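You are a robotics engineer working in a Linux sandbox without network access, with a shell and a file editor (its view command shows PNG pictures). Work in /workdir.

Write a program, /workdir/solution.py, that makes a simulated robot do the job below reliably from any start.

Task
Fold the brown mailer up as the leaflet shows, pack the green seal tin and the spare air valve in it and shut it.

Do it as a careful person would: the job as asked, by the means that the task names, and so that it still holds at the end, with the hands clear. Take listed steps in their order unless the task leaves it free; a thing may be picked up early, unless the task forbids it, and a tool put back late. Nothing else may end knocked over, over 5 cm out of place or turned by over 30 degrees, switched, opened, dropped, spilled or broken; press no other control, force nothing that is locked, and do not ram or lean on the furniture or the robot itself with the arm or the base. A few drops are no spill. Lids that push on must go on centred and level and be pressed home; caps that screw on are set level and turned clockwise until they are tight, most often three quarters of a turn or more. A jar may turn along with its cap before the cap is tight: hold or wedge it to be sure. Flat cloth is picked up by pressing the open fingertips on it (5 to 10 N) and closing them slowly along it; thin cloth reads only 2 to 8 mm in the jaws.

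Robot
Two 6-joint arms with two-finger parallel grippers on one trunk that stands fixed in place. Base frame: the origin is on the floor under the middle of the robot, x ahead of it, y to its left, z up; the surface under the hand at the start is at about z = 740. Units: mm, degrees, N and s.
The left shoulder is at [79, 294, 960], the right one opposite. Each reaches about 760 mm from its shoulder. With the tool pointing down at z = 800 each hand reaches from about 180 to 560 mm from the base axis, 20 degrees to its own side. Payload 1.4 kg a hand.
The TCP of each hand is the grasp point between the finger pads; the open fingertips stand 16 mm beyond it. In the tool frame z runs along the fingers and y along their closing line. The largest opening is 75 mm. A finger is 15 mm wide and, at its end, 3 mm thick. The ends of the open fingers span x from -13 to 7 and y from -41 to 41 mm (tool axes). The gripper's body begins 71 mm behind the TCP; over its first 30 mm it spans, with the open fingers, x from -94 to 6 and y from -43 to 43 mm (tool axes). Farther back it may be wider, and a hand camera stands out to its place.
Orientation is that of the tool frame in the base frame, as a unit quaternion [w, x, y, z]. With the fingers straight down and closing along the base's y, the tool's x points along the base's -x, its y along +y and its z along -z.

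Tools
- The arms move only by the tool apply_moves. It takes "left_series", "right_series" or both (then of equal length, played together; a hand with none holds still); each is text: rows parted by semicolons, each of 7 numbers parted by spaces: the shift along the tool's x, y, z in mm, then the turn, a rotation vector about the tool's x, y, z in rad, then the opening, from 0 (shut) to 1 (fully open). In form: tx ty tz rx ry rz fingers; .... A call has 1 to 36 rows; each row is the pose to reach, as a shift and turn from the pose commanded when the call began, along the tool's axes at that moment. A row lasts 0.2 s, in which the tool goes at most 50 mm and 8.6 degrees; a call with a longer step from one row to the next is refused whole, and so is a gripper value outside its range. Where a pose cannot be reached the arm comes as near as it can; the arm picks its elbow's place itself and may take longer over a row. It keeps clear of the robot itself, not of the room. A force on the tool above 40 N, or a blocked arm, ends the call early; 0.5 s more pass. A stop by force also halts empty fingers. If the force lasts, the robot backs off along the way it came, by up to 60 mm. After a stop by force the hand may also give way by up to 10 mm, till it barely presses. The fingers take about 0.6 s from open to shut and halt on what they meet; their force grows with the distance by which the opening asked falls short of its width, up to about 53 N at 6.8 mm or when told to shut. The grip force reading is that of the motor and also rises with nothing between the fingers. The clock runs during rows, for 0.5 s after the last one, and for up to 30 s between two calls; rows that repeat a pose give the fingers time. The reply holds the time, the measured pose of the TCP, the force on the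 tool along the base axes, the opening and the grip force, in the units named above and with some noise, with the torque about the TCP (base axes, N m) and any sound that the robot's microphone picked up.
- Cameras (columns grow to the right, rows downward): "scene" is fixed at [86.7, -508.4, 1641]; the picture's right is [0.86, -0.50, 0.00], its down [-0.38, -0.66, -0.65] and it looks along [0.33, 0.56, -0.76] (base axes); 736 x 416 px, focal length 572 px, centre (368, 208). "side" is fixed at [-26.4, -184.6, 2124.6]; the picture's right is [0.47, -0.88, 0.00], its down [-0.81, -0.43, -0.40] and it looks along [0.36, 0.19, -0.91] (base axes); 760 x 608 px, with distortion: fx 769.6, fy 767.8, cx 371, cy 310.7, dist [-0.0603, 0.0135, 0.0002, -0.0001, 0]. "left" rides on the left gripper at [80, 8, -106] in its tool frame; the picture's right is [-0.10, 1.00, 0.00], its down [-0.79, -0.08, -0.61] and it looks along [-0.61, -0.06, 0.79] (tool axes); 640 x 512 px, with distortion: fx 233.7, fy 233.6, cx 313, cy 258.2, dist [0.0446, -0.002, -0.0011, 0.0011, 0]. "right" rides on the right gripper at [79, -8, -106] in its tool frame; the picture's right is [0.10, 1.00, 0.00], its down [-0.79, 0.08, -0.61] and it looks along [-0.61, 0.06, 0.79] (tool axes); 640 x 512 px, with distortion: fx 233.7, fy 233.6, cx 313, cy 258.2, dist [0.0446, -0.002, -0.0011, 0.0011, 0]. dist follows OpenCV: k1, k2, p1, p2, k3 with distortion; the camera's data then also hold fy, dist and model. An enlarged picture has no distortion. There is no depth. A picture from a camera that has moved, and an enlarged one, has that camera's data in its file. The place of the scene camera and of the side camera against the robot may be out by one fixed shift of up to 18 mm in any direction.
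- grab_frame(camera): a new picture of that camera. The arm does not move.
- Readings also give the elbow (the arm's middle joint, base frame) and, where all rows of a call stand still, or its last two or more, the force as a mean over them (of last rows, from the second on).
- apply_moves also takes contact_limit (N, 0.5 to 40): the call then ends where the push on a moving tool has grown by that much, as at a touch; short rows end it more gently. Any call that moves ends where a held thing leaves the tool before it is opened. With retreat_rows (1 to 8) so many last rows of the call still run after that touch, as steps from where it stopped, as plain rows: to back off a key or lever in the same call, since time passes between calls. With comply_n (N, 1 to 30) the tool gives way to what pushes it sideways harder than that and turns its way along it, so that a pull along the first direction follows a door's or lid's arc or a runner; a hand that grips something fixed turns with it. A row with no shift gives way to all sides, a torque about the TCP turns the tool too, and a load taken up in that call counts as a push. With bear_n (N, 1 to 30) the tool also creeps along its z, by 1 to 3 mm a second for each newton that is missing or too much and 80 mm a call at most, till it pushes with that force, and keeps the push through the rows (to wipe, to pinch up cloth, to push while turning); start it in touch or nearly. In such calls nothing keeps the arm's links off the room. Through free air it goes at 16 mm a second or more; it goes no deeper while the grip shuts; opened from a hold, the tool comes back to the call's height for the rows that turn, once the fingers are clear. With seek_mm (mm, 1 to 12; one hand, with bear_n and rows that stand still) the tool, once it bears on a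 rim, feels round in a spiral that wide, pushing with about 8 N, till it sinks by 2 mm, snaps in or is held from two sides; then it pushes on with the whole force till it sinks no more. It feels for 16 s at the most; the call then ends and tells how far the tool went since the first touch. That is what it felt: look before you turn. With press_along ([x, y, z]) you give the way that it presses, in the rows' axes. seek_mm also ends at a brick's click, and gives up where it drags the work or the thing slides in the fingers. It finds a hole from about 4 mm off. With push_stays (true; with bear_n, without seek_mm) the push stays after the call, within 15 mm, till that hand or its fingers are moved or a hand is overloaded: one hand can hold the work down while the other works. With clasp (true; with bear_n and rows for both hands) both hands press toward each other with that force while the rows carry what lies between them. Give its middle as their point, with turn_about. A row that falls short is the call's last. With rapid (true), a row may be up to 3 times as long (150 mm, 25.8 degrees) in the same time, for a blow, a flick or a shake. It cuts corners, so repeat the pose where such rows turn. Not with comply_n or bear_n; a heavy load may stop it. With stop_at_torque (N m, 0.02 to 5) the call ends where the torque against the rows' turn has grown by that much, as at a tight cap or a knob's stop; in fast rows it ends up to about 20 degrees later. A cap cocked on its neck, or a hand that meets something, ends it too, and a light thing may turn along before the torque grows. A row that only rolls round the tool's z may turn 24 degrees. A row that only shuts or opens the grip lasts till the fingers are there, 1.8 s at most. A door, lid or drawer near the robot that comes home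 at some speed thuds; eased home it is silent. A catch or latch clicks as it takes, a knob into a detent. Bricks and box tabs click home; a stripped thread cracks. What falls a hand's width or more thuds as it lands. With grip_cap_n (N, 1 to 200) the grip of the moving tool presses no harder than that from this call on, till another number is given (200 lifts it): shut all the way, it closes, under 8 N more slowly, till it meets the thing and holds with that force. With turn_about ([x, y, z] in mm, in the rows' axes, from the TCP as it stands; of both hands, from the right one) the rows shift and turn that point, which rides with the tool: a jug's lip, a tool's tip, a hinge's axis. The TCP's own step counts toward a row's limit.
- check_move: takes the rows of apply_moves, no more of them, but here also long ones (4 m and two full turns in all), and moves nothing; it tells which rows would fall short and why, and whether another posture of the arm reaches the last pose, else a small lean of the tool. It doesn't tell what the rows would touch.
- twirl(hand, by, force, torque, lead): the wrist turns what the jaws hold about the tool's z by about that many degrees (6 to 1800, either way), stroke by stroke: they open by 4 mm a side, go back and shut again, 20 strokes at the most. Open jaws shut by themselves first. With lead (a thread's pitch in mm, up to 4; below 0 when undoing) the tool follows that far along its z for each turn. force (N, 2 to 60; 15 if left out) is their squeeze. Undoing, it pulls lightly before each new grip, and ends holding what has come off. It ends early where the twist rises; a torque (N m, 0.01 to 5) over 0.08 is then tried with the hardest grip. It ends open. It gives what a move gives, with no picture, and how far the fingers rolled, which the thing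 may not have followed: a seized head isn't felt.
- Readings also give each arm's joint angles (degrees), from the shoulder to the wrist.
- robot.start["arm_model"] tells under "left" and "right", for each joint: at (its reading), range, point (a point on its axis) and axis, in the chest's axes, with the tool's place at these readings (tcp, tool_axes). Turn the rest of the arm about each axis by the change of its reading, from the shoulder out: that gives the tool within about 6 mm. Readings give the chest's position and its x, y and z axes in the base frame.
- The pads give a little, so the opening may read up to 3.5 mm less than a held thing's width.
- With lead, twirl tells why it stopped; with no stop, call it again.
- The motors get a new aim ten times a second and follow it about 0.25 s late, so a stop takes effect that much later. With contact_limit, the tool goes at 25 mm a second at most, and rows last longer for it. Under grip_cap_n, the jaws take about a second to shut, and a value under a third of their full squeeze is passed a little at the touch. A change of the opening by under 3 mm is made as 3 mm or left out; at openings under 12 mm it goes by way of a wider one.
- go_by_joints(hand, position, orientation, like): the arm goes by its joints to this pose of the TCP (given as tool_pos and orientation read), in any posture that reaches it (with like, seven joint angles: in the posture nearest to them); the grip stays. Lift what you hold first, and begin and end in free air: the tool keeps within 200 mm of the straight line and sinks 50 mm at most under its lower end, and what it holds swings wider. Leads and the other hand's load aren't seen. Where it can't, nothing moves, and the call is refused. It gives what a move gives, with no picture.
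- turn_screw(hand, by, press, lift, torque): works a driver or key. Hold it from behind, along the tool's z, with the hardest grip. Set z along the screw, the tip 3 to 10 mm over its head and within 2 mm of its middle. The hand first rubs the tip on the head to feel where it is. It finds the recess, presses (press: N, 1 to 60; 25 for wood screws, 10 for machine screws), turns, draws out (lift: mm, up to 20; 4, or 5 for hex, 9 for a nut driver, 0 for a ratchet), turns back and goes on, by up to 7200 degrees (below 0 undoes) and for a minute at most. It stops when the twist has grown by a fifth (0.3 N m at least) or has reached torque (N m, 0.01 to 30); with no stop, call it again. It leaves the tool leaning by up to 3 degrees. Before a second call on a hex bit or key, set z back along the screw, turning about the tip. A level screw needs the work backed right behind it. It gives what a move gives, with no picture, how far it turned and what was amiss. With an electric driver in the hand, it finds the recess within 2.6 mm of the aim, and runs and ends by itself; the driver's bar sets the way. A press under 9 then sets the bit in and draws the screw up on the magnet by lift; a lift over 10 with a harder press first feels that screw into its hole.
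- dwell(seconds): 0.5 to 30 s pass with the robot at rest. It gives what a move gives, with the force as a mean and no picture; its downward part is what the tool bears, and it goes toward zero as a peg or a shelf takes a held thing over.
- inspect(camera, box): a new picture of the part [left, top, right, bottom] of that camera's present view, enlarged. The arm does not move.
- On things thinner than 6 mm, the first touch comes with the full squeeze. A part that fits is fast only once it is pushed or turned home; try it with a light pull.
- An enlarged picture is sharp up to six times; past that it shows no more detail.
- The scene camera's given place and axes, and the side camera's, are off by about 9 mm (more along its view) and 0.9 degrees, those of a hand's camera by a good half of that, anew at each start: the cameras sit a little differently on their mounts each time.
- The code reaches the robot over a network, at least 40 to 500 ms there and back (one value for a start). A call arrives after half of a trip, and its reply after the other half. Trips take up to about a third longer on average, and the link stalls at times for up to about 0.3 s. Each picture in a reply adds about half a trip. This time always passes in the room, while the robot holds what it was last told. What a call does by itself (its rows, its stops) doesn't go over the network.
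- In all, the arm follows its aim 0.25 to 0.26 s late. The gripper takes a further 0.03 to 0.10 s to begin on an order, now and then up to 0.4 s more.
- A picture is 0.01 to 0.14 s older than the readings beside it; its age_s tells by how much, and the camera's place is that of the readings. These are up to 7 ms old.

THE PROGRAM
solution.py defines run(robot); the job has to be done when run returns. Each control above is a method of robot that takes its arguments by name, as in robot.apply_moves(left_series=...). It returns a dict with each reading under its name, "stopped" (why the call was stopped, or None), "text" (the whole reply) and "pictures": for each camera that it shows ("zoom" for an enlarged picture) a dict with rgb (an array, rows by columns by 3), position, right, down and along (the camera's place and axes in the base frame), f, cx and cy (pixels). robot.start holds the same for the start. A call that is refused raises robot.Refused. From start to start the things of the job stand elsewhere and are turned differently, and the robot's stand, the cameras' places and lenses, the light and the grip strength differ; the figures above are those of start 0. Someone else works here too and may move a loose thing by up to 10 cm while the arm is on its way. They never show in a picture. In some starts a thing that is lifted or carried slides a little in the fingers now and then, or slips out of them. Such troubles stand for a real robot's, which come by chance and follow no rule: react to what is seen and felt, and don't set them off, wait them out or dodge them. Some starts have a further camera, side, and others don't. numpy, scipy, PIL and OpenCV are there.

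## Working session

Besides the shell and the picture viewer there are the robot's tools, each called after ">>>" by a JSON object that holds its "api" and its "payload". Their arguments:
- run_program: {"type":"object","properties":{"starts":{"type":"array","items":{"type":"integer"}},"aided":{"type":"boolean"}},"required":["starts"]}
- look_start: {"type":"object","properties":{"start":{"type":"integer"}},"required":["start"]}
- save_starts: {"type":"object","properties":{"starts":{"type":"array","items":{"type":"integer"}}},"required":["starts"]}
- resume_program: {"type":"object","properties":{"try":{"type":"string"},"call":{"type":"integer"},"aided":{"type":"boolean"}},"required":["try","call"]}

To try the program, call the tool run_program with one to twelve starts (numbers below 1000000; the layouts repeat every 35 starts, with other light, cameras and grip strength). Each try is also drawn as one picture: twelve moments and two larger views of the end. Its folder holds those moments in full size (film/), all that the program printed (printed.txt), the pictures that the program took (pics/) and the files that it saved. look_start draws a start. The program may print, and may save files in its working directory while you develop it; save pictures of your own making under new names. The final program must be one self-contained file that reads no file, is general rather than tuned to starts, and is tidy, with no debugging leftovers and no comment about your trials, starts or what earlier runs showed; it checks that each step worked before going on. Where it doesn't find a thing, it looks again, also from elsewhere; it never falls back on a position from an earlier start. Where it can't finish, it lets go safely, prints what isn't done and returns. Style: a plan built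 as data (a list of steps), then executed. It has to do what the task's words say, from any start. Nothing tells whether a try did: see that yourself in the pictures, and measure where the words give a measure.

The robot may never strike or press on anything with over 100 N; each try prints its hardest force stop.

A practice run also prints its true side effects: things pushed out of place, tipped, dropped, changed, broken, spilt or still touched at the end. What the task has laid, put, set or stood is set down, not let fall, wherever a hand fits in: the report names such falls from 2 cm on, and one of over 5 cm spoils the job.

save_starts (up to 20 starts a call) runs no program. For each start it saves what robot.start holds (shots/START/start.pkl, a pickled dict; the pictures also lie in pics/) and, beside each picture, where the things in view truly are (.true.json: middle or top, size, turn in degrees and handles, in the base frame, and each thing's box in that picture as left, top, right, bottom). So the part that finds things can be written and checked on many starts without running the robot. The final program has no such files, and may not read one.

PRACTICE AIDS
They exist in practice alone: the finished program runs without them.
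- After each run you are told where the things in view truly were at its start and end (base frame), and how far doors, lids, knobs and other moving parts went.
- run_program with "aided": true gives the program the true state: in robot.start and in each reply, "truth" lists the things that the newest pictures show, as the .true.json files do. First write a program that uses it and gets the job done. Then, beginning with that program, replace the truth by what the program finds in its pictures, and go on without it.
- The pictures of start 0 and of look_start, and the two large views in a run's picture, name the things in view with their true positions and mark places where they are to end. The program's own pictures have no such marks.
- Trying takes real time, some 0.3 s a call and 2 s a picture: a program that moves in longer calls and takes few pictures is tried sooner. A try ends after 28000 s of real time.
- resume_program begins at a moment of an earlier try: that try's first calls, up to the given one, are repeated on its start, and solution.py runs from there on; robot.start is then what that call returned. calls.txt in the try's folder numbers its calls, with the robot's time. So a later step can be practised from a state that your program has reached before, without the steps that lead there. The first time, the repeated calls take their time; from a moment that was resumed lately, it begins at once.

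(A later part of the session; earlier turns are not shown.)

>>> {"api": "run_program", "payload": {"starts": [2,8,10,11,12,13,14,16,17,18,19,20], "aided": true}}

```text
start 2: the program ran to its end; ended at 572 s after 331 calls; force stops 0; side effects: none; picture: runs/130_start2/film.png
truly, at the start (base frame, mm): brown mailer middle [374.0, 7.0, 741.0], turned -99.0 degrees; green seal tin middle [331.0, 299.0, 748.0], turned -179.0 degrees; brown mailer inside top [378.0, 6.0, 743.0], turned -99.0 degrees; spare air valve middle [314.0, -303.0, 749.0], turned 92.0 degrees; brown mailer left front ear middle [313.0, 131.0, 741.0], turned to -0.0 degrees (shut 90.0, open 0.0); brown mailer left outer wall middle [394.0, 129.0, 741.0], turned to -0.0 degrees (shut 90.0, open 0.0); brown mailer left wall top middle [400.0, 162.0, 741.0], turned to -0.0 degrees (shut 90.0, open 0.0); brown mailer left inner wall middle [405.0, 195.0, 741.0], turned to -0.0 degrees (shut 90.0, open 0.0); brown mailer front wall middle [293.0, 20.0, 741.0], turned to 0.0 degrees (shut 90.0, open 0.0); brown mailer right front ear middle [276.0, -91.0, 741.0], turned to -0.0 degrees (shut 90.0, open 0.0); brown mailer left back ear middle [472.0, 104.0, 741.0], turned to 0.0 degrees (shut 90.0, open 0.0); brown mailer right outer wall middle [354.0, -116.0, 741.0], turned to -0.0 degrees (shut 90.0, open 0.0); brown mailer right wall top middle [348.0, -149.0, 741.0], turned to -0.0 degrees (shut 90.0, open 0.0); brown mailer right inner wall middle [343.0, -182.0, 741.0], turned to -0.0 degrees (shut 90.0, open 0.0); brown mailer back wall middle [455.0, -7.0, 741.0], turned to -0.0 degrees (shut 90.0, open 0.0); brown mailer right back ear middle [435.0, -118.0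, 741.0], turned to 0.0 degrees (shut 90.0, open 0.0)
truly, at the end (base frame, mm): brown mailer middle [417.0, -229.0, 741.0], turned -88.0 degrees; green seal tin middle [331.0, 299.0, 748.0], turned -179.0 degrees; brown mailer inside top [421.0, -229.0, 743.0], turned -88.0 degrees; spare air valve middle [380.0, -510.0, 749.0], turned 179.0 degrees; brown mailer right wall top middle [420.0, -319.0, 803.0], turned to 84.4 degrees (shut 90.0, open 0.0); brown mailer right front ear middle [390.0, -320.0, 771.0], turned to 89.8 degrees (shut 90.0, open 0.0); brown mailer left inner wall middle [413.0, -112.0, 823.0], turned to 7.3 degrees (shut 90.0, open 0.0); brown mailer right inner wall middle [419.0, -316.0, 774.0], turned to 94.9 degrees (shut 90.0, open 0.0); brown mailer right outer wall middle [420.0, -323.0, 772.0], turned to 89.6 degrees (shut 90.0, open 0.0); brown mailer left lid wing middle [468.0, -123.0, 852.0], turned to 1.2 degrees (shut 90.0, open 0.0); brown mailer right lid wing middle [475.0, -332.0, 852.0], turned to 0.0 degrees (shut 90.0, open 0.0); brown mailer front wall middle [364.0, -231.0, 772.0], turned to 88.5 degrees (shut 90.0, open 0.0); brown mailer right back ear middle [449.0, -318.0, 771.0], turned to 89.8 degrees (shut 90.0, open 0.0); brown mailer left wall top middle [413.0, -99.0, 792.0], turned to 55.7 degrees (shut 90.0, open 0.0); brown mailer left front ear middle [384.0, -141.0, 771.0], turned to 92.4 degrees (shut 90.0, open 0.0); brown mailer lid middle [472.0, -228.0, 852.0], turned to -0.8 degrees (shut 90.0, open 0.0)
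truly, parts that move: brown mailer left front ear turns from 90 (shut) to 0 (open) degrees: -0 at the start, -24.9 to 165.7 on the way, 92.4 at the end; brown mailer left outer wall turns from 90 (shut) to 0 (open) degrees: -0 at the start, -0.9 to 91.1 on the way, 67.1 at the end; brown mailer left wall top turns from 90 (shut) to 0 (open) degrees: -0 at the start, -0 to 98.2 on the way, 55.7 at the end; brown mailer left inner wall turns from 90 (shut) to 0 (open) degrees: -0 at the start, -0 to 12.2 on the way, 7.3 at the end; brown mailer front wall turns from 90 (shut) to 0 (open) degrees: 0 at the start, -4.7 to 147.1 on the way, 88.5 at the end; brown mailer right front ear turns from 90 (shut) to 0 (open) degrees: -0 at the start, -24.9 to 164.4 on the way, 89.8 at the end; brown mailer left back ear turns from 90 (shut) to 0 (open) degrees: 0 at the start, -0.1 to 155.5 on the way, 88 at the end; brown mailer right outer wall turns from 90 (shut) to 0 (open) degrees: -0 at the start, -1 to 90.4 on the way, 89.6 at the end
lock the left side: the side wall's tab has not clicked
NOT DONE 12 lock the left side

start 8: the program ran to its end; ended at 370 s after 266 calls; force stops 2, the hardest at 46 N; side effects: parcel back is still touched; picture: runs/130_start8/film.png
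truly, at the start (base frame, mm): brown mailer middle [367.0, -88.0, 741.0], turned -74.0 degrees; green seal tin middle [231.0, 227.0, 748.0], turned -59.0 degrees; brown mailer inside top [371.0, -87.0, 743.0], turned -74.0 degrees; spare air valve middle [278.0, -334.0, 749.0], turned -161.0 degrees; brown mailer left front ear middle [259.0, -1.0, 741.0], turned to -0.0 degrees (shut 90.0, open 0.0); brown mailer left wall top middle [324.0, 64.0, 741.0], turned to -0.0 degrees (shut 90.0, open 0.0); brown mailer left outer wall middle [333.0, 31.0, 741.0], turned to -0.0 degrees (shut 90.0, open 0.0); brown mailer left inner wall middle [315.0, 96.0, 741.0], turned to -0.0 degrees (shut 90.0, open 0.0); brown mailer left back ear middle [414.0, 42.0, 741.0], turned to 0.0 degrees (shut 90.0, open 0.0); brown mailer front wall middle [288.0, -110.0, 741.0], turned to 0.0 degrees (shut 90.0, open 0.0); brown mailer right front ear middle [320.0, -218.0, 741.0], turned to -0.0 degrees (shut 90.0, open 0.0); brown mailer right wall top middle [409.0, -240.0, 741.0], turned to -0.0 degrees (shut 90.0, open 0.0); brown mailer right outer wall middle [400.0, -207.0, 741.0], turned to -0.0 degrees (shut 90.0, open 0.0); brown mailer right inner wall middle [418.0, -272.0, 741.0], turned to -0.0 degrees (shut 90.0, open 0.0); brown mailer back wall middle [446.0, -66.0, 741.0], turned to -0.0 degrees (shut 90.0, open 0.0); brown mailer left lid wing middle [495.0, 56.0, 741.0], turned to 0.0 degrees (shut 90.0, open 0.0)
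truly, at the end (base frame, mm): brown mailer middle [409.0, -228.0, 831.0], turned -160.0 degrees; green seal tin middle [352.0, 305.0, 748.0], turned 19.0 degrees; brown mailer inside top [411.0, -232.0, 831.0], turned -160.0 degrees; spare air valve middle [413.0, -554.0, 749.0], turned -179.0 degrees; brown mailer back wall middle [431.0, -302.0, 802.0], turned to 7.1 degrees (shut 90.0, open 0.0); brown mailer lid middle [454.0, -375.0, 780.0], turned to 0.6 degrees (shut 90.0, open 0.0); brown mailer right back ear middle [327.0, -339.0, 824.0], turned to 1.1 degrees (shut 90.0, open 0.0); brown mailer right lid wing middle [358.0, -411.0, 799.0], turned to 0.0 degrees (shut 90.0, open 0.0); brown mailer left back ear middle [534.0, -261.0, 782.0], turned to 0.7 degrees (shut 90.0, open 0.0); brown mailer left lid wing middle [550.0, -339.0, 761.0], turned to 1.4 degrees (shut 90.0, open 0.0); brown mailer right outer wall middle [295.0, -271.0, 854.0], turned to 0.4 degrees (shut 90.0, open 0.0); brown mailer tuck flap middle [477.0, -446.0, 760.0], turned to 1.1 degrees (shut 90.0, open 0.0); brown mailer left outer wall middle [524.0, -185.0, 808.0], turned to 0.4 degrees (shut 90.0, open 0.0); brown mailer front wall middle [392.0, -160.0, 871.0], turned to 16.7 degrees (shut 90.0, open 0.0); brown mailer right front ear middle [288.0, -199.0, 890.0], turned to -0.1 degrees (shut 90.0, open 0.0); brown mailer right inner wall middle [234.0, -294.0, 868.0], turned to 1.0 degrees (shut 90.0, open 0.0)
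truly, parts that move: brown mailer left front ear turns from 90 (shut) to 0 (open) degrees: -0 at the start, -0.2 to -0 on the way, -0.2 at the end; brown mailer left wall top turns from 90 (shut) to 0 (open) degrees: -0 at the start, -0 to 0.2 on the way, 0.2 at the end; brown mailer left outer wall turns from 90 (shut) to 0 (open) degrees: -0 at the start, -0 to 1 on the way, 0.4 at the end; brown mailer left inner wall turns from 90 (shut) to 0 (open) degrees: -0 at the start, -0 to -0 on the way, 0 at the end; brown mailer left back ear turns from 90 (shut) to 0 (open) degrees: 0 at the start, -0.2 to 0.8 on the way, 0.7 at the end; brown mailer front wall turns from 90 (shut) to 0 (open) degrees: 0 at the start, 0 to 38.5 on the way, 16.7 at the end; brown mailer right front ear turns from 90 (shut) to 0 (open) degrees: -0 at the start, -0.1 to -0 on the way, -0.1 at the end; brown mailer right wall top turns from 90 (shut) to 0 (open) degrees: -0 at the start, -1.2 to 0.9 on the way, 0.9 at the end
raise the back wall: stopped in row 2 (left hand): the force on the tool passed its limit at 44 N (the readings are from after the stop); the commanded pose is now the measured one
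raise the back wall: the base does not stay up
raise the back wall: stopped in row 5 (left hand): the force on the tool passed its limit at 46 N (the readings are from after the stop); the commanded pose is now the measured one
NOT DONE 4 raise the back wall

start 10: the program ran to its end; ended at 207 s after 118 calls; force stops 3, the hardest at 86 N; side effects: none; picture: runs/130_start10/film.png
truly, at the start (base frame, mm): brown mailer middle [517.0, 24.0, 741.0], turned 73.0 degrees; green seal tin middle [496.0, 315.0, 748.0], turned -101.0 degrees; brown mailer inside top [514.0, 25.0, 743.0], turned 73.0 degrees; spare air valve middle [716.0, -259.0, 749.0], turned -33.0 degrees; brown mailer right lid wing middle [393.0, 172.0, 741.0], turned to 0.0 degrees (shut 90.0, open 0.0); brown mailer right back ear middle [474.0, 156.0, 741.0], turned to 0.0 degrees (shut 90.0, open 0.0); brown mailer lid middle [362.0, 72.0, 741.0], turned to -0.0 degrees (shut 90.0, open 0.0); brown mailer tuck flap middle [289.0, 95.0, 741.0], turned to -0.0 degrees (shut 90.0, open 0.0); brown mailer back wall middle [439.0, 49.0, 741.0], turned to -0.0 degrees (shut 90.0, open 0.0); brown mailer right outer wall middle [554.0, 143.0, 741.0], turned to -0.0 degrees (shut 90.0, open 0.0); brown mailer right wall top middle [564.0, 175.0, 741.0], turned to -0.0 degrees (shut 90.0, open 0.0); brown mailer right inner wall middle [574.0, 207.0, 741.0], turned to -0.0 degrees (shut 90.0, open 0.0); brown mailer left lid wing middle [331.0, -27.0, 741.0], turned to 0.0 degrees (shut 90.0, open 0.0); brown mailer left back ear middle [407.0, -59.0, 741.0], turned to 0.0 degrees (shut 90.0, open 0.0); brown mailer right front ear middle [628.0, 108.0, 741.0], turned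 to -0.0 degrees (shut 90.0, open 0.0); brown mailer front wall middle [595.0, 0.0, 741.0], turned to 0.0 degrees (shut 90.0, open 0.0)
truly, at the end (base frame, mm): brown mailer middle [517.0, 24.0, 741.0], turned 73.0 degrees; green seal tin middle [496.0, 315.0, 748.0], turned -101.0 degrees; brown mailer inside top [514.0, 25.0, 743.0], turned 73.0 degrees; spare air valve middle [787.0, -264.0, 749.0], turned -20.0 degrees; brown mailer left front ear middle [561.0, -107.0, 741.0], turned to -0.0 degrees (shut 90.0, open 0.0); brown mailer right lid wing middle [393.0, 172.0, 741.0], turned to 0.0 degrees (shut 90.0, open 0.0); brown mailer tuck flap middle [289.0, 95.0, 741.0], turned to -0.0 degrees (shut 90.0, open 0.0); brown mailer right back ear middle [474.0, 156.0, 741.0], turned to 0.0 degrees (shut 90.0, open 0.0); brown mailer left inner wall middle [461.0, -158.0, 741.0], turned to -0.0 degrees (shut 90.0, open 0.0); brown mailer lid middle [362.0, 72.0, 741.0], turned to -0.0 degrees (shut 90.0, open 0.0); brown mailer left wall top middle [471.0, -127.0, 741.0], turned to -0.0 degrees (shut 90.0, open 0.0); brown mailer front wall middle [595.0, 0.0, 741.0], turned to 0.0 degrees (shut 90.0, open 0.0); brown mailer left outer wall middle [481.0, -94.0, 741.0], turned to -0.0 degrees (shut 90.0, open 0.0); brown mailer back wall middle [439.0, 49.0, 741.0], turned to -0.0 degrees (shut 90.0, open 0.0); brown mailer right wall top middle [564.0, 175.0, 741.0], turned to -0.0 degrees (shut 90.0, open 0.0); brown mailer right outer wall middle [554.0, 143.0, 741.0], turned to -0.0 degrees (shut 90.0, open 0.0)
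truly, parts that move: brown mailer right lid wing turns from 90 (shut) to 0 (open) degrees: 0 at the start, 0 to 0 on the way, 0 at the end; brown mailer right back ear turns from 90 (shut) to 0 (open) degrees: 0 at the start, 0 to 0 on the way, 0 at the end; brown mailer lid turns from 90 (shut) to 0 (open) degrees: -0 at the start, -0 to -0 on the way, -0 at the end; brown mailer tuck flap turns from 90 (shut) to 0 (open) degrees: -0 at the start, -0 to -0 on the way, -0 at the end; brown mailer back wall turns from 90 (shut) to 0 (open) degrees: -0 at the start, -0 to -0 on the way, -0 at the end; brown mailer right outer wall turns from 90 (shut) to 0 (open) degrees: -0 at the start, -0 to -0 on the way, -0 at the end; brown mailer right wall top turns from 90 (shut) to 0 (open) degrees: -0 at the start, -0 to -0 on the way, -0 at the end; brown mailer right inner wall turns from 90 (shut) to 0 (open) degrees: -0 at the start, -0 to -0 on the way, -0 at the end
make room: the valve: the valve is not in the jaws
make room: the valve: stopped in row 8 (right hand): the force on the tool passed its limit at 46 N (the readings are from after the stop); the commanded pose is now the measured one
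letting go: stopped in row 1 (right hand): the force on the tool passed its limit at 86 N (the readings are from after the stop); the commanded pose is now the measured one
make room: the valve: stopped in row 8 (right hand): the arm was blocked; the commanded pose is now the measured one
make room: the valve: stopped in row 8 (right hand): the arm was blocked; the commanded pose is now the measured one
make room: the valve: stopped in row 7 (right hand): the force on the tool passed its limit at 59 N (the readings are from after the stop); the commanded pose is now the measured one
NOT DONE 1 make room: the valve

start 11: the program ran to its end; ended at 1239 s after 783 calls; force stops 0; side effects: none; picture: runs/130_start11/film.png
truly, at the start (base frame, mm): brown mailer middle [380.0, 34.0, 741.0], turned -6.0 degrees; green seal tin middle [268.0, 343.0, 748.0], turned -163.0 degrees; brown mailer inside top [381.0, 38.0, 743.0], turned -6.0 degrees; spare air valve middle [412.0, -256.0, 749.0], turned 95.0 degrees; brown mailer lid middle [397.0, 196.0, 741.0], turned to -0.0 degrees (shut 90.0, open 0.0); brown mailer tuck flap middle [405.0, 272.0, 741.0], turned to -0.0 degrees (shut 90.0, open 0.0); brown mailer left lid wing middle [294.0, 207.0, 741.0], turned to 0.0 degrees (shut 90.0, open 0.0); brown mailer back wall middle [389.0, 116.0, 741.0], turned to -0.0 degrees (shut 90.0, open 0.0); brown mailer left front ear middle [260.0, -34.0, 741.0], turned to -0.0 degrees (shut 90.0, open 0.0); brown mailer left back ear middle [277.0, 126.0, 741.0], turned to 0.0 degrees (shut 90.0, open 0.0); brown mailer right lid wing middle [501.0, 185.0, 741.0], turned to 0.0 degrees (shut 90.0, open 0.0); brown mailer front wall middle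 [372.0, -47.0, 741.0], turned to 0.0 degrees (shut 90.0, open 0.0); brown mailer left outer wall middle [257.0, 47.0, 741.0], turned to -0.0 degrees (shut 90.0, open 0.0); brown mailer right back ear middle [501.0, 102.0, 741.0], turned to 0.0 degrees (shut 90.0, open 0.0); brown mailer left wall top middle [223.0, 51.0, 741.0], turned to -0.0 degrees (shut 90.0, open 0.0); brown mailer left inner wall middle [190.0, 54.0, 741.0], turned to -0.0 degrees (shut 90.0, open 0.0)
truly, at the end (base frame, mm): brown mailer middle [436.0, -14.0, 741.0], turned -113.0 degrees; brown mailer inside top [440.0, -16.0, 743.0], turned -113.0 degrees; spare air valve middle [423.0, -41.0, 752.0], turned -24.0 degrees; brown mailer right wall top middle [401.0, -97.0, 803.0], turned to 85.3 degrees (shut 90.0, open 0.0); brown mailer right outer wall middle [400.0, -100.0, 772.0], turned to 89.6 degrees (shut 90.0, open 0.0); brown mailer right front ear middle [374.0, -86.0, 771.0], turned to 89.4 degrees (shut 90.0, open 0.0); brown mailer right inner wall middle [403.0, -94.0, 773.0], turned to 94.0 degrees (shut 90.0, open 0.0); brown mailer right lid wing middle [406.0, -88.0, 778.0], turned to 95.4 degrees (shut 90.0, open 0.0); brown mailer right back ear middle [427.0, -108.0, 770.0], turned to 89.5 degrees (shut 90.0, open 0.0); brown mailer left front ear middle [445.0, 80.0, 771.0], turned to 89.5 degrees (shut 90.0, open 0.0); brown mailer left wall top middle [472.0, 69.0, 803.0], turned to 81.8 degrees (shut 90.0, open 0.0); brown mailer left outer wall middle [473.0, 72.0, 772.0], turned to 89.6 degrees (shut 90.0, open 0.0); brown mailer left lid wing middle [470.0, 60.0, 778.0], turned to 90.5 degrees (shut 90.0, open 0.0); brown mailer left inner wall middle [470.0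, 65.0, 774.0], turned to 97.5 degrees (shut 90.0, open 0.0); brown mailer front wall middle [389.0, 6.0, 772.0], turned to 89.2 degrees (shut 90.0, open 0.0); brown mailer tuck flap middle [391.0, 5.0, 771.0], turned to 88.1 degrees (shut 90.0, open 0.0)
truly, parts that move: brown mailer lid turns from 90 (shut) to 0 (open) degrees: -0 at the start, -1.8 to 91.5 on the way, 91.5 at the end; brown mailer tuck flap turns from 90 (shut) to 0 (open) degrees: -0 at the start, -1.3 to 118.8 on the way, 88.1 at the end; brown mailer left lid wing turns from 90 (shut) to 0 (open) degrees: 0 at the start, -1.2 to 154.8 on the way, 90.5 at the end; brown mailer back wall turns from 90 (shut) to 0 (open) degrees: -0 at the start, -0 to 135.6 on the way, 91.2 at the end; brown mailer left front ear turns from 90 (shut) to 0 (open) degrees: -0 at the start, -22.9 to 166.4 on the way, 89.5 at the end; brown mailer left back ear turns from 90 (shut) to 0 (open) degrees: 0 at the start, -0.1 to 153.5 on the way, 89.5 at the end; brown mailer right lid wing turns from 90 (shut) to 0 (open) degrees: 0 at the start, 0 to 162.5 on the way, 95.4 at the end; brown mailer front wall turns from 90 (shut) to 0 (open) degrees: 0 at the start, -6.5 to 146.4 on the way, 89.2 at the end
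pack the tin: the tin is not in the box
pack the tin: the tin is not in the box
pack the tin: the tin is not in the box
pack the tin: the tin is not in the box
DONE 1239s

start 12: the program ran to its end; ended at 962 s after 515 calls; force stops 0; side effects: none; picture: runs/130_start12/film.png
truly, at the start (base frame, mm): brown mailer middle [520.0, 1.0, 741.0], turned 47.0 degrees; green seal tin middle [412.0, 335.0, 748.0], turned -68.0 degrees; brown mailer inside top [517.0, 4.0, 743.0], turned 47.0 degrees; spare air valve middle [388.0, -264.0, 749.0], turned -17.0 degrees; brown mailer left inner wall middle [389.0, -138.0, 741.0], turned to -0.0 degrees (shut 90.0, open 0.0); brown mailer left wall top middle [412.0, -114.0, 741.0], turned to -0.0 degrees (shut 90.0, open 0.0); brown mailer left back ear middle [384.0, -26.0, 741.0], turned to 0.0 degrees (shut 90.0, open 0.0); brown mailer left outer wall middle [435.0, -89.0, 741.0], turned to -0.0 degrees (shut 90.0, open 0.0); brown mailer left lid wing middle [330.0, 36.0, 741.0], turned to 0.0 degrees (shut 90.0, open 0.0); brown mailer left front ear middle [502.0, -136.0, 741.0], turned to -0.0 degrees (shut 90.0, open 0.0); brown mailer back wall middle [460.0, 57.0, 741.0], turned to -0.0 degrees (shut 90.0, open 0.0); brown mailer lid middle [401.0, 112.0, 741.0], turned to -0.0 degrees (shut 90.0, open 0.0); brown mailer front wall middle [579.0, -55.0, 741.0], turned to 0.0 degrees (shut 90.0, open 0.0); brown mailer tuck flap middle [345.0, 165.0, 741.0], turned to -0.0 degrees (shut 90.0, open 0.0); brown mailer right back ear middle [538.0, 138.0, 741.0], turned to 0.0 degrees (shut 90.0, open 0.0); leaflet middle [642.0, 448.0, 873.0], turned -87.0 degrees
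truly, at the end (base frame, mm): brown mailer middle [439.0, -13.0, 741.0], turned -112.0 degrees; green seal tin middle [444.0, 16.0, 751.0], turned -93.0 degrees; brown mailer inside top [443.0, -14.0, 743.0], turned -112.0 degrees; spare air valve middle [425.0, -43.0, 752.0], turned -22.0 degrees; brown mailer right wall top middle [405.0, -96.0, 802.0], turned to 93.6 degrees (shut 90.0, open 0.0); brown mailer right outer wall middle [404.0, -99.0, 772.0], turned to 89.6 degrees (shut 90.0, open 0.0); brown mailer right front ear middle [378.0, -85.0, 771.0], turned to 89.4 degrees (shut 90.0, open 0.0); brown mailer right inner wall middle [407.0, -93.0, 772.0], turned to 85.7 degrees (shut 90.0, open 0.0); brown mailer right lid wing middle [410.0, -88.0, 778.0], turned to 93.2 degrees (shut 90.0, open 0.0); brown mailer right back ear middle [431.0, -107.0, 770.0], turned to 89.5 degrees (shut 90.0, open 0.0); brown mailer left front ear middle [446.0, 82.0, 771.0], turned to 89.5 degrees (shut 90.0, open 0.0); brown mailer left wall top middle [473.0, 71.0, 803.0], turned to 82.8 degrees (shut 90.0, open 0.0); brown mailer left outer wall middle [475.0, 74.0, 772.0], turned to 89.6 degrees (shut 90.0, open 0.0); brown mailer left lid wing middle [471.0, 62.0, 778.0], turned to 90.9 degrees (shut 90.0, open 0.0); brown mailer left inner wall middle [472.0, 67.0, 774.0], turned to 96.4 degrees (shut 90.0, open 0.0); brown mailer front wall middle [391.0, 7.0, 772.0], turned to 89.2 degrees (shut 90.0, open 0.0)
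truly, parts that move: brown mailer left inner wall turns from 90 (shut) to 0 (open) degrees: -0 at the start, -0 to 110.9 on the way, 96.4 at the end; brown mailer left wall top turns from 90 (shut) to 0 (open) degrees: -0 at the start, -0 to 98.9 on the way, 82.8 at the end; brown mailer left back ear turns from 90 (shut) to 0 (open) degrees: 0 at the start, -0.2 to 155.4 on the way, 89.5 at the end; brown mailer left outer wall turns from 90 (shut) to 0 (open) degrees: -0 at the start, -1.1 to 90.4 on the way, 89.6 at the end; brown mailer left lid wing turns from 90 (shut) to 0 (open) degrees: 0 at the start, 0 to 155.2 on the way, 90.9 at the end; brown mailer left front ear turns from 90 (shut) to 0 (open) degrees: -0 at the start, -22.9 to 166.6 on the way, 89.5 at the end; brown mailer back wall turns from 90 (shut) to 0 (open) degrees: -0 at the start, -0 to 136.1 on the way, 91.2 at the end; brown mailer lid turns from 90 (shut) to 0 (open) degrees: -0 at the start, -1.2 to 91.5 on the way, 91.5 at the end
DONE 961s

start 13: the program ran to its end; ended at 963 s after 563 calls; force stops 0; side effects: none; picture: runs/130_start13/film.png
truly, at the start (base frame, mm): brown mailer middle [457.0, -48.0, 741.0], turned -74.0 degrees; green seal tin middle [434.0, 250.0, 748.0], turned 112.0 degrees; brown mailer inside top [461.0, -47.0, 743.0], turned -74.0 degrees; spare air valve middle [337.0, -290.0, 749.0], turned -144.0 degrees; brown mailer left front ear middle [349.0, 38.0, 741.0], turned to -0.0 degrees (shut 90.0, open 0.0); brown mailer right front ear middle [409.0, -178.0, 741.0], turned to -0.0 degrees (shut 90.0, open 0.0); brown mailer left inner wall middle [405.0, 135.0, 741.0], turned to -0.0 degrees (shut 90.0, open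 0.0); brown mailer left wall top middle [414.0, 104.0, 741.0], turned to -0.0 degrees (shut 90.0, open 0.0); brown mailer left outer wall middle [423.0, 71.0, 741.0], turned to -0.0 degrees (shut 90.0, open 0.0); brown mailer front wall middle [378.0, -70.0, 741.0], turned to 0.0 degrees (shut 90.0, open 0.0); brown mailer right outer wall middle [490.0, -168.0, 741.0], turned to -0.0 degrees (shut 90.0, open 0.0); brown mailer right wall top middle [499.0, -200.0, 741.0], turned to -0.0 degrees (shut 90.0, open 0.0); brown mailer right inner wall middle [508.0, -232.0, 741.0], turned to -0.0 degrees (shut 90.0, open 0.0); brown mailer left back ear middle [504.0, 82.0, 741.0], turned to 0.0 degrees (shut 90.0, open 0.0); brown mailer right back ear middle [565.0, -135.0, 741.0], turned to 0.0 degrees (shut 90.0, open 0.0); brown mailer back wall middle [536.0, -26.0, 741.0], turned to -0.0 degrees (shut 90.0, open 0.0)
truly, at the end (base frame, mm): brown mailer middle [431.0, -16.0, 741.0], turned -111.0 degrees; green seal tin middle [443.0, 8.0, 751.0], turned 88.0 degrees; brown mailer inside top [435.0, -17.0, 743.0], turned -111.0 degrees; spare air valve middle [418.0, -44.0, 752.0], turned 156.0 degrees; brown mailer right wall top middle [398.0, -99.0, 803.0], turned to 84.8 degrees (shut 90.0, open 0.0); brown mailer right outer wall middle [397.0, -103.0, 772.0], turned to 89.6 degrees (shut 90.0, open 0.0); brown mailer right front ear middle [371.0, -89.0, 771.0], turned to 89.4 degrees (shut 90.0, open 0.0); brown mailer right inner wall middle [400.0, -96.0, 773.0], turned to 94.5 degrees (shut 90.0, open 0.0); brown mailer right lid wing middle [403.0, -90.0, 778.0], turned to 95.2 degrees (shut 90.0, open 0.0); brown mailer right back ear middle [425.0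, -110.0, 770.0], turned to 89.5 degrees (shut 90.0, open 0.0); brown mailer left front ear middle [437.0, 79.0, 771.0], turned to 89.5 degrees (shut 90.0, open 0.0); brown mailer left wall top middle [464.0, 68.0, 803.0], turned to 81.2 degrees (shut 90.0, open 0.0); brown mailer left outer wall middle [465.0, 71.0, 772.0], turned to 89.6 degrees (shut 90.0, open 0.0); brown mailer left lid wing middle [462.0, 59.0, 778.0], turned to 93.3 degrees (shut 90.0, open 0.0); brown mailer left inner wall middle [463.0, 65.0, 774.0], turned to 98.0 degrees (shut 90.0, open 0.0); brown mailer front wall middle [383.0, 3.0, 772.0], turned to 89.2 degrees (shut 90.0, open 0.0)
truly, parts that move: brown mailer left front ear turns from 90 (shut) to 0 (open) degrees: -0 at the start, -23.6 to 164.8 on the way, 89.5 at the end; brown mailer right front ear turns from 90 (shut) to 0 (open) degrees: -0 at the start, -23.6 to 165 on the way, 89.4 at the end; brown mailer left inner wall turns from 90 (shut) to 0 (open) degrees: -0 at the start, -0 to 111.7 on the way, 98 at the end; brown mailer left wall top turns from 90 (shut) to 0 (open) degrees: -0 at the start, -0 to 98.4 on the way, 81.2 at the end; brown mailer left outer wall turns from 90 (shut) to 0 (open) degrees: -0 at the start, -1.4 to 90.4 on the way, 89.6 at the end; brown mailer front wall turns from 90 (shut) to 0 (open) degrees: 0 at the start, -5.6 to 146.6 on the way, 89.2 at the end; brown mailer right outer wall turns from 90 (shut) to 0 (open) degrees: -0 at the start, -1.5 to 90.4 on the way, 89.6 at the end; brown mailer right wall top turns from 90 (shut) to 0 (open) degrees: -0 at the start, -0.1 to 99 on the way, 84.8 at the end
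DONE 962s

start 14: the program ran to its end; ended at 847 s after 517 calls; force stops 0; side effects: none; picture: runs/130_start14/film.png
truly, at the start (base frame, mm): brown mailer middle [387.0, -119.0, 741.0], turned -116.0 degrees; green seal tin middle [337.0, 240.0, 748.0], turned -3.0 degrees; brown mailer inside top [391.0, -121.0, 743.0], turned -116.0 degrees; spare air valve middle [399.0, -327.0, 749.0], turned -96.0 degrees; brown mailer right wall top middle [317.0, -260.0, 741.0], turned to -0.0 degrees (shut 90.0, open 0.0); brown mailer right inner wall middle [303.0, -290.0, 741.0], turned to -0.0 degrees (shut 90.0, open 0.0); brown mailer right outer wall middle [332.0, -230.0, 741.0], turned to -0.0 degrees (shut 90.0, open 0.0); brown mailer right front ear middle [265.0, -184.0, 741.0], turned to -0.0 degrees (shut 90.0, open 0.0); brown mailer right back ear middle [409.0, -255.0, 741.0], turned to 0.0 degrees (shut 90.0, open 0.0); brown mailer left front ear middle [364.0, 18.0, 741.0], turned to -0.0 degrees (shut 90.0, open 0.0); brown mailer front wall middle [314.0, -83.0, 741.0], turned to 0.0 degrees (shut 90.0, open 0.0); brown mailer right lid wing middle [487.0, -284.0, 741.0], turned to 0.0 degrees (shut 90.0, open 0.0); brown mailer back wall middle [461.0, -155.0, 741.0], turned to -0.0 degrees (shut 90.0, open 0.0); brown mailer left outer wall middle [442.0, -8.0, 741.0], turned to -0.0 degrees (shut 90.0, open 0.0); brown mailer left wall top middle [457.0, 23.0, 741.0], turned to -0.0 degrees (shut 90.0, open 0.0); brown mailer lid middle [533.0, -191.0, 741.0], turned to -0.0 degrees (shut 90.0, open 0.0)
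truly, at the end (base frame, mm): brown mailer middle [435.0, 17.0, 741.0], turned -107.0 degrees; green seal tin middle [436.0, 46.0, 751.0], turned -26.0 degrees; brown mailer inside top [439.0, 16.0, 743.0], turned -107.0 degrees; spare air valve middle [423.0, -16.0, 752.0], turned -16.0 degrees; brown mailer right wall top middle [409.0, -69.0, 803.0], turned to 87.1 degrees (shut 90.0, open 0.0); brown mailer right outer wall middle [408.0, -72.0, 772.0], turned to 89.6 degrees (shut 90.0, open 0.0); brown mailer right front ear middle [381.0, -60.0, 771.0], turned to 89.4 degrees (shut 90.0, open 0.0); brown mailer right inner wall middle [410.0, -65.0, 773.0], turned to 92.2 degrees (shut 90.0, open 0.0); brown mailer right lid wing middle [413.0, -61.0, 778.0], turned to 92.5 degrees (shut 90.0, open 0.0); brown mailer right back ear middle [436.0, -77.0, 770.0], turned to 89.5 degrees (shut 90.0, open 0.0); brown mailer left front ear middle [434.0, 112.0, 771.0], turned to 89.5 degrees (shut 90.0, open 0.0); brown mailer left wall top middle [462.0, 103.0, 803.0], turned to 81.1 degrees (shut 90.0, open 0.0); brown mailer left lid wing middle [461.0, 96.0, 778.0], turned to 89.0 degrees (shut 90.0, open 0.0); brown mailer left outer wall middle [463.0, 107.0, 772.0], turned to 89.6 degrees (shut 90.0, open 0.0); brown mailer left inner wall middle [461.0, 100.0, 774.0], turned to 98.1 degrees (shut 90.0, open 0.0); brown mailer front wall middle [386.0, 32.0, 772.0], turned to 89.2 degrees (shut 90.0, open 0.0)
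truly, parts that move: brown mailer right wall top turns from 90 (shut) to 0 (open) degrees: -0 at the start, -0.1 to 97.8 on the way, 87.1 at the end; brown mailer right inner wall turns from 90 (shut) to 0 (open) degrees: -0 at the start, -0.1 to 110.5 on the way, 92.2 at the end; brown mailer right outer wall turns from 90 (shut) to 0 (open) degrees: -0 at the start, -1.4 to 90.4 on the way, 89.6 at the end; brown mailer right front ear turns from 90 (shut) to 0 (open) degrees: -0 at the start, -23.4 to 164.7 on the way, 89.4 at the end; brown mailer right back ear turns from 90 (shut) to 0 (open) degrees: 0 at the start, -0.1 to 145.3 on the way, 89.5 at the end; brown mailer left front ear turns from 90 (shut) to 0 (open) degrees: -0 at the start, -23.4 to 167.2 on the way, 89.5 at the end; brown mailer front wall turns from 90 (shut) to 0 (open) degrees: 0 at the start, -3 to 146.5 on the way, 89.2 at the end; brown mailer right lid wing turns from 90 (shut) to 0 (open) degrees: 0 at the start, 0 to 158.3 on the way, 92.5 at the end
DONE 847s

start 16: the program ran to its end; ended at 768 s after 519 calls; force stops 0; side effects: none; picture: runs/130_start16/film.png
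truly, at the start (base frame, mm): brown mailer middle [403.0, -91.0, 741.0], turned -87.0 degrees; green seal tin middle [362.0, 218.0, 748.0], turned -40.0 degrees; brown mailer inside top [407.0, -91.0, 743.0], turned -87.0 degrees; spare air valve middle [377.0, -400.0, 749.0], turned -174.0 degrees; brown mailer right front ear middle [329.0, -208.0, 741.0], turned to -0.0 degrees (shut 90.0, open 0.0); brown mailer right inner wall middle [414.0, -281.0, 741.0], turned to -0.0 degrees (shut 90.0, open 0.0); brown mailer right wall top middle [412.0, -249.0, 741.0], turned to -0.0 degrees (shut 90.0, open 0.0); brown mailer right outer wall middle [410.0, -215.0, 741.0], turned to -0.0 degrees (shut 90.0, open 0.0); brown mailer left front ear middle [316.0, 17.0, 741.0], turned to -0.0 degrees (shut 90.0, open 0.0); brown mailer right back ear middle [490.0, -199.0, 741.0], turned to 0.0 degrees (shut 90.0, open 0.0); brown mailer left wall top middle [394.0, 67.0, 741.0], turned to -0.0 degrees (shut 90.0, open 0.0); brown mailer left inner wall middle [392.0, 100.0, 741.0], turned to -0.0 degrees (shut 90.0, open 0.0); brown mailer left outer wall middle [396.0, 33.0, 741.0], turned to -0.0 degrees (shut 90.0, open 0.0); brown mailer front wall middle [321.0, -96.0, 741.0], turned to 0.0 degrees (shut 90.0, open 0.0); brown mailer left back ear middle [477.0, 26.0, 741.0], turned to 0.0 degrees (shut 90.0, open 0.0); brown mailer back wall middle [485.0, -86.0, 741.0], turned to -0.0 degrees (shut 90.0, open 0.0)
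truly, at the end (base frame, mm): brown mailer middle [429.0, -25.0, 741.0], turned -113.0 degrees; green seal tin middle [438.0, 3.0, 751.0], turned -63.0 degrees; brown mailer inside top [433.0, -27.0, 743.0], turned -113.0 degrees; spare air valve middle [412.0, -51.0, 752.0], turned 151.0 degrees; brown mailer right wall top middle [393.0, -108.0, 803.0], turned to 88.2 degrees (shut 90.0, open 0.0); brown mailer right outer wall middle [392.0, -111.0, 772.0], turned to 89.5 degrees (shut 90.0, open 0.0); brown mailer right front ear middle [366.0, -96.0, 771.0], turned to 89.5 degrees (shut 90.0, open 0.0); brown mailer right inner wall middle [395.0, -105.0, 773.0], turned to 91.2 degrees (shut 90.0, open 0.0); brown mailer right lid wing middle [398.0, -100.0, 778.0], turned to 94.6 degrees (shut 90.0, open 0.0); brown mailer right back ear middle [419.0, -119.0, 770.0], turned to 89.5 degrees (shut 90.0, open 0.0); brown mailer left front ear middle [438.0, 69.0, 771.0], turned to 89.5 degrees (shut 90.0, open 0.0); brown mailer left wall top middle [465.0, 57.0, 803.0], turned to 83.6 degrees (shut 90.0, open 0.0); brown mailer left outer wall middle [466.0, 60.0, 772.0], turned to 89.6 degrees (shut 90.0, open 0.0); brown mailer left lid wing middle [463.0, 49.0, 778.0], turned to 90.9 degrees (shut 90.0, open 0.0); brown mailer left inner wall middle [463.0, 54.0, 774.0], turned to 95.6 degrees (shut 90.0, open 0.0); brown mailer front wall middle [381.0, -5.0, 772.0], turned to 89.2 degrees (shut 90.0, open 0.0)
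truly, parts that move: brown mailer right front ear turns from 90 (shut) to 0 (open) degrees: -0 at the start, -20.9 to 164.7 on the way, 89.5 at the end; brown mailer right inner wall turns from 90 (shut) to 0 (open) degrees: -0 at the start, -0.1 to 111.1 on the way, 91.2 at the end; brown mailer right wall top turns from 90 (shut) to 0 (open) degrees: -0 at the start, -0.1 to 99.1 on the way, 88.2 at the end; brown mailer right outer wall turns from 90 (shut) to 0 (open) degrees: -0 at the start, -1.5 to 90.4 on the way, 89.5 at the end; brown mailer left front ear turns from 90 (shut) to 0 (open) degrees: -0 at the start, -20.9 to 166.2 on the way, 89.5 at the end; brown mailer right back ear turns from 90 (shut) to 0 (open) degrees: 0 at the start, -0.1 to 153.1 on the way, 89.5 at the end; brown mailer left wall top turns from 90 (shut) to 0 (open) degrees: -0 at the start, -0 to 98.4 on the way, 83.6 at the end; brown mailer left inner wall turns from 90 (shut) to 0 (open) degrees: -0 at the start, -0 to 111.3 on the way, 95.6 at the end
DONE 767s

start 17: the program ran to its end; ended at 972 s after 543 calls; force stops 0; side effects: none; picture: runs/130_start17/film.png
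truly, at the start (base frame, mm): brown mailer middle [478.0, 32.0, 741.0], turned -171.0 degrees; green seal tin middle [373.0, 213.0, 748.0], turned -3.0 degrees; brown mailer inside top [479.0, 28.0, 743.0], turned -171.0 degrees; spare air valve middle [382.0, -257.0, 749.0], turned 108.0 degrees; brown mailer right front ear middle [355.0, 95.0, 741.0], turned to -0.0 degrees (shut 90.0, open 0.0); brown mailer right lid wing middle [400.0, -144.0, 741.0], turned to 0.0 degrees (shut 90.0, open 0.0); brown mailer right back ear middle [379.0, -64.0, 741.0], turned to 0.0 degrees (shut 90.0, open 0.0); brown mailer front wall middle [466.0, 113.0, 741.0], turned to 0.0 degrees (shut 90.0, open 0.0); brown mailer right inner wall middle [290.0, 3.0, 741.0], turned to -0.0 degrees (shut 90.0, open 0.0); brown mailer right wall top middle [322.0, 8.0, 741.0], turned to -0.0 degrees (shut 90.0, open 0.0); brown mailer right outer wall middle [356.0, 13.0, 741.0], turned to -0.0 degrees (shut 90.0, open 0.0); brown mailer lid middle [503.0, -128.0, 741.0], turned to -0.0 degrees (shut 90.0, open 0.0); brown mailer back wall middle [491.0, -49.0, 741.0], turned to -0.0 degrees (shut 90.0, open 0.0); brown mailer tuck flap middle [515.0, -204.0, 741.0], turned to -0.0 degrees (shut 90.0, open 0.0); brown mailer left front ear middle [577.0, 129.0, 741.0], turned to -0.0 degrees (shut 90.0, open 0.0); brown mailer left outer wall middle [601.0, 51.0, 741.0], turned to -0.0 degrees (shut 90.0, open 0.0)
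truly, at the end (base frame, mm): brown mailer middle [443.0, -16.0, 741.0], turned -114.0 degrees; green seal tin middle [450.0, 11.0, 751.0], turned -26.0 degrees; brown mailer inside top [447.0, -18.0, 743.0], turned -114.0 degrees; spare air valve middle [418.0, -44.0, 752.0], turned 152.0 degrees; brown mailer right wall top middle [407.0, -98.0, 803.0], turned to 82.0 degrees (shut 90.0, open 0.0); brown mailer right outer wall middle [406.0, -102.0, 772.0], turned to 89.6 degrees (shut 90.0, open 0.0); brown mailer right inner wall middle [409.0, -95.0, 774.0], turned to 97.3 degrees (shut 90.0, open 0.0); brown mailer right lid wing middle [412.0, -90.0, 778.0], turned to 95.4 degrees (shut 90.0, open 0.0); brown mailer right back ear middle [433.0, -110.0, 770.0], turned to 89.5 degrees (shut 90.0, open 0.0); brown mailer left front ear middle [453.0, 78.0, 771.0], turned to 89.5 degrees (shut 90.0, open 0.0); brown mailer left wall top middle [480.0, 67.0, 803.0], turned to 82.8 degrees (shut 90.0, open 0.0); brown mailer left lid wing middle [477.0, 58.0, 778.0], turned to 91.2 degrees (shut 90.0, open 0.0); brown mailer left outer wall middle [481.0, 70.0, 772.0], turned to 89.6 degrees (shut 90.0, open 0.0); brown mailer left inner wall middle [478.0, 63.0, 774.0], turned to 96.5 degrees (shut 90.0, open 0.0); brown mailer front wall middle [396.0, 5.0, 772.0], turned to 89.2 degrees (shut 90.0, open 0.0); brown mailer tuck flap middle [399.0, 4.0, 771.0], turned to 88.2 degrees (shut 90.0, open 0.0)
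truly, parts that move: brown mailer right front ear turns from 90 (shut) to 0 (open) degrees: -0 at the start, -19.7 to 164.8 on the way, 89.5 at the end; brown mailer right lid wing turns from 90 (shut) to 0 (open) degrees: 0 at the start, 0 to 162.6 on the way, 95.4 at the end; brown mailer right back ear turns from 90 (shut) to 0 (open) degrees: 0 at the start, -0.1 to 156.5 on the way, 89.5 at the end; brown mailer front wall turns from 90 (shut) to 0 (open) degrees: 0 at the start, -5.2 to 145.2 on the way, 89.2 at the end; brown mailer right inner wall turns from 90 (shut) to 0 (open) degrees: -0 at the start, -0.1 to 110.8 on the way, 97.3 at the end; brown mailer right wall top turns from 90 (shut) to 0 (open) degrees: -0 at the start, -0.1 to 98 on the way, 82 at the end; brown mailer right outer wall turns from 90 (shut) to 0 (open) degrees: -0 at the start, -2 to 90.4 on the way, 89.6 at the end; brown mailer lid turns from 90 (shut) to 0 (open) degrees: -0 at the start, -1.4 to 91.5 on the way, 91.4 at the end
fold the left wing: the wing springs back too far
fold the left wing: the wing springs back too far
DONE 970s

start 18: the program ran to its end; ended at 637 s after 354 calls; force stops 0; side effects: none; picture: runs/130_start18/film.png
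truly, at the start (base frame, mm): brown mailer middle [490.0, -124.0, 741.0], turned 119.0 degrees; green seal tin middle [311.0, 140.0, 748.0], turned -163.0 degrees; brown mailer inside top [486.0, -126.0, 743.0], turned 119.0 degrees; spare air valve middle [452.0, -477.0, 749.0], turned -10.0 degrees; brown mailer right inner wall middle [398.0, 43.0, 741.0], turned to -0.0 degrees (shut 90.0, open 0.0); brown mailer right back ear middle [365.0, -64.0, 741.0], turned to 0.0 degrees (shut 90.0, open 0.0); brown mailer right lid wing middle [297.0, -111.0, 741.0], turned to 0.0 degrees (shut 90.0, open 0.0); brown mailer right wall top middle [414.0, 14.0, 741.0], turned to -0.0 degrees (shut 90.0, open 0.0); brown mailer right outer wall middle [430.0, -16.0, 741.0], turned to -0.0 degrees (shut 90.0, open 0.0); brown mailer right front ear middle [506.0, 13.0, 741.0], turned to -0.0 degrees (shut 90.0, open 0.0); brown mailer back wall middle [418.0, -164.0, 741.0], turned to -0.0 degrees (shut 90.0, open 0.0); brown mailer lid middle [347.0, -202.0, 741.0], turned to -0.0 degrees (shut 90.0, open 0.0); brown mailer tuck flap middle [280.0, -239.0, 741.0], turned to -0.0 degrees (shut 90.0, open 0.0); brown mailer front wall middle [561.0, -85.0, 741.0], turned to 0.0 degrees (shut 90.0, open 0.0); brown mailer left lid wing middle [397.0, -294.0, 741.0], turned to 0.0 degrees (shut 90.0, open 0.0); brown mailer left back ear middle [473.0, -262.0, 741.0], turned to 0.0 degrees (shut 90.0, open 0.0)
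truly, at the end (base frame, mm): brown mailer middle [406.0, -182.0, 742.0], turned -171.0 degrees; green seal tin middle [381.0, 287.0, 748.0], turned -116.0 degrees; brown mailer inside top [406.0, -186.0, 743.0], turned -171.0 degrees; spare air valve middle [385.0, -527.0, 749.0], turned 2.0 degrees; brown mailer back wall middle [418.0, -264.0, 742.0], turned to -0.0 degrees (shut 90.0, open 0.0); brown mailer lid middle [430.0, -343.0, 742.0], turned to 0.1 degrees (shut 90.0, open 0.0); brown mailer right back ear middle [307.0, -279.0, 742.0], turned to 0.3 degrees (shut 90.0, open 0.0); brown mailer right lid wing middle [327.0, -359.0, 742.0], turned to 0.1 degrees (shut 90.0, open 0.0); brown mailer tuck flap middle [442.0, -419.0, 742.0], turned to 0.1 degrees (shut 90.0, open 0.0); brown mailer left back ear middle [529.0, -245.0, 742.0], turned to 0.5 degrees (shut 90.0, open 0.0); brown mailer left lid wing middle [533.0, -327.0, 742.0], turned to 1.0 degrees (shut 90.0, open 0.0); brown mailer right outer wall middle [283.0, -201.0, 742.0], turned to -0.0 degrees (shut 90.0, open 0.0); brown mailer front wall middle [393.0, -102.0, 742.0], turned to 0.8 degrees (shut 90.0, open 0.0); brown mailer right wall top middle [250.0, -207.0, 742.0], turned to 1.0 degrees (shut 90.0, open 0.0); brown mailer left outer wall middle [528.0, -163.0, 742.0], turned to 0.4 degrees (shut 90.0, open 0.0); brown mailer right front ear middle [282.0, -120.0, 742.0], turned to 0.8 degrees (shut 90.0, open 0.0)
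truly, parts that move: brown mailer right inner wall turns from 90 (shut) to 0 (open) degrees: -0 at the start, -0 to 0.2 on the way, 0.1 at the end; brown mailer right back ear turns from 90 (shut) to 0 (open) degrees: 0 at the start, 0 to 0.4 on the way, 0.3 at the end; brown mailer right lid wing turns from 90 (shut) to 0 (open) degrees: 0 at the start, 0 to 0.1 on the way, 0.1 at the end; brown mailer right wall top turns from 90 (shut) to 0 (open) degrees: -0 at the start, -0 to 1 on the way, 1 at the end; brown mailer right outer wall turns from 90 (shut) to 0 (open) degrees: -0 at the start, -0 to 0.4 on the way, -0 at the end; brown mailer right front ear turns from 90 (shut) to 0 (open) degrees: -0 at the start, -0 to 1.2 on the way, 0.8 at the end; brown mailer back wall turns from 90 (shut) to 0 (open) degrees: -0 at the start, -0 to 3.4 on the way, -0 at the end; brown mailer lid turns from 90 (shut) to 0 (open) degrees: -0 at the start, -0 to 0.3 on the way, 0.1 at the end
make room: the tin: the tin is not in the jaws
raise the back wall: the blank's front edge does not come up
raise the back wall: the blank's front edge does not come up
raise the back wall: the blank's front edge does not come up
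NOT DONE 4 raise the back wall

start 19: the program ran to its end; ended at 529 s after 355 calls; force stops 0; side effects: none; picture: runs/130_start19/film.png
truly, at the start (base frame, mm): brown mailer middle [422.0, -174.0, 741.0], turned -24.0 degrees; green seal tin middle [275.0, 237.0, 748.0], turned -75.0 degrees; brown mailer inside top [423.0, -170.0, 743.0], turned -24.0 degrees; spare air valve middle [301.0, -398.0, 749.0], turned 10.0 degrees; brown mailer left inner wall middle [248.0, -96.0, 741.0], turned to -0.0 degrees (shut 90.0, open 0.0); brown mailer left back ear middle [352.0, -55.0, 741.0], turned to 0.0 degrees (shut 90.0, open 0.0); brown mailer left wall top middle [278.0, -110.0, 741.0], turned to -0.0 degrees (shut 90.0, open 0.0); brown mailer left outer wall middle [309.0, -124.0, 741.0], turned to -0.0 degrees (shut 90.0, open 0.0); brown mailer left lid wing middle [393.0, 17.0, 741.0], turned to 0.0 degrees (shut 90.0, open 0.0); brown mailer left front ear middle [286.0, -202.0, 741.0], turned to -0.0 degrees (shut 90.0, open 0.0); brown mailer back wall middle [455.0, -99.0, 741.0], turned to -0.0 degrees (shut 90.0, open 0.0); brown mailer lid middle [488.0, -26.0, 741.0], turned to -0.0 degrees (shut 90.0, open 0.0); brown mailer front wall middle [389.0, -249.0, 741.0], turned to 0.0 degrees (shut 90.0, open 0.0); brown mailer tuck flap middle [519.0, 45.0, 741.0], turned to -0.0 degrees (shut 90.0, open 0.0); brown mailer right front ear middle [492.0, -293.0, 741.0], turned to -0.0 degrees (shut 90.0, open 0.0); brown mailer right lid wing middle [583.0, -68.0, 741.0], turned to 0.0 degrees (shut 90.0, open 0.0)
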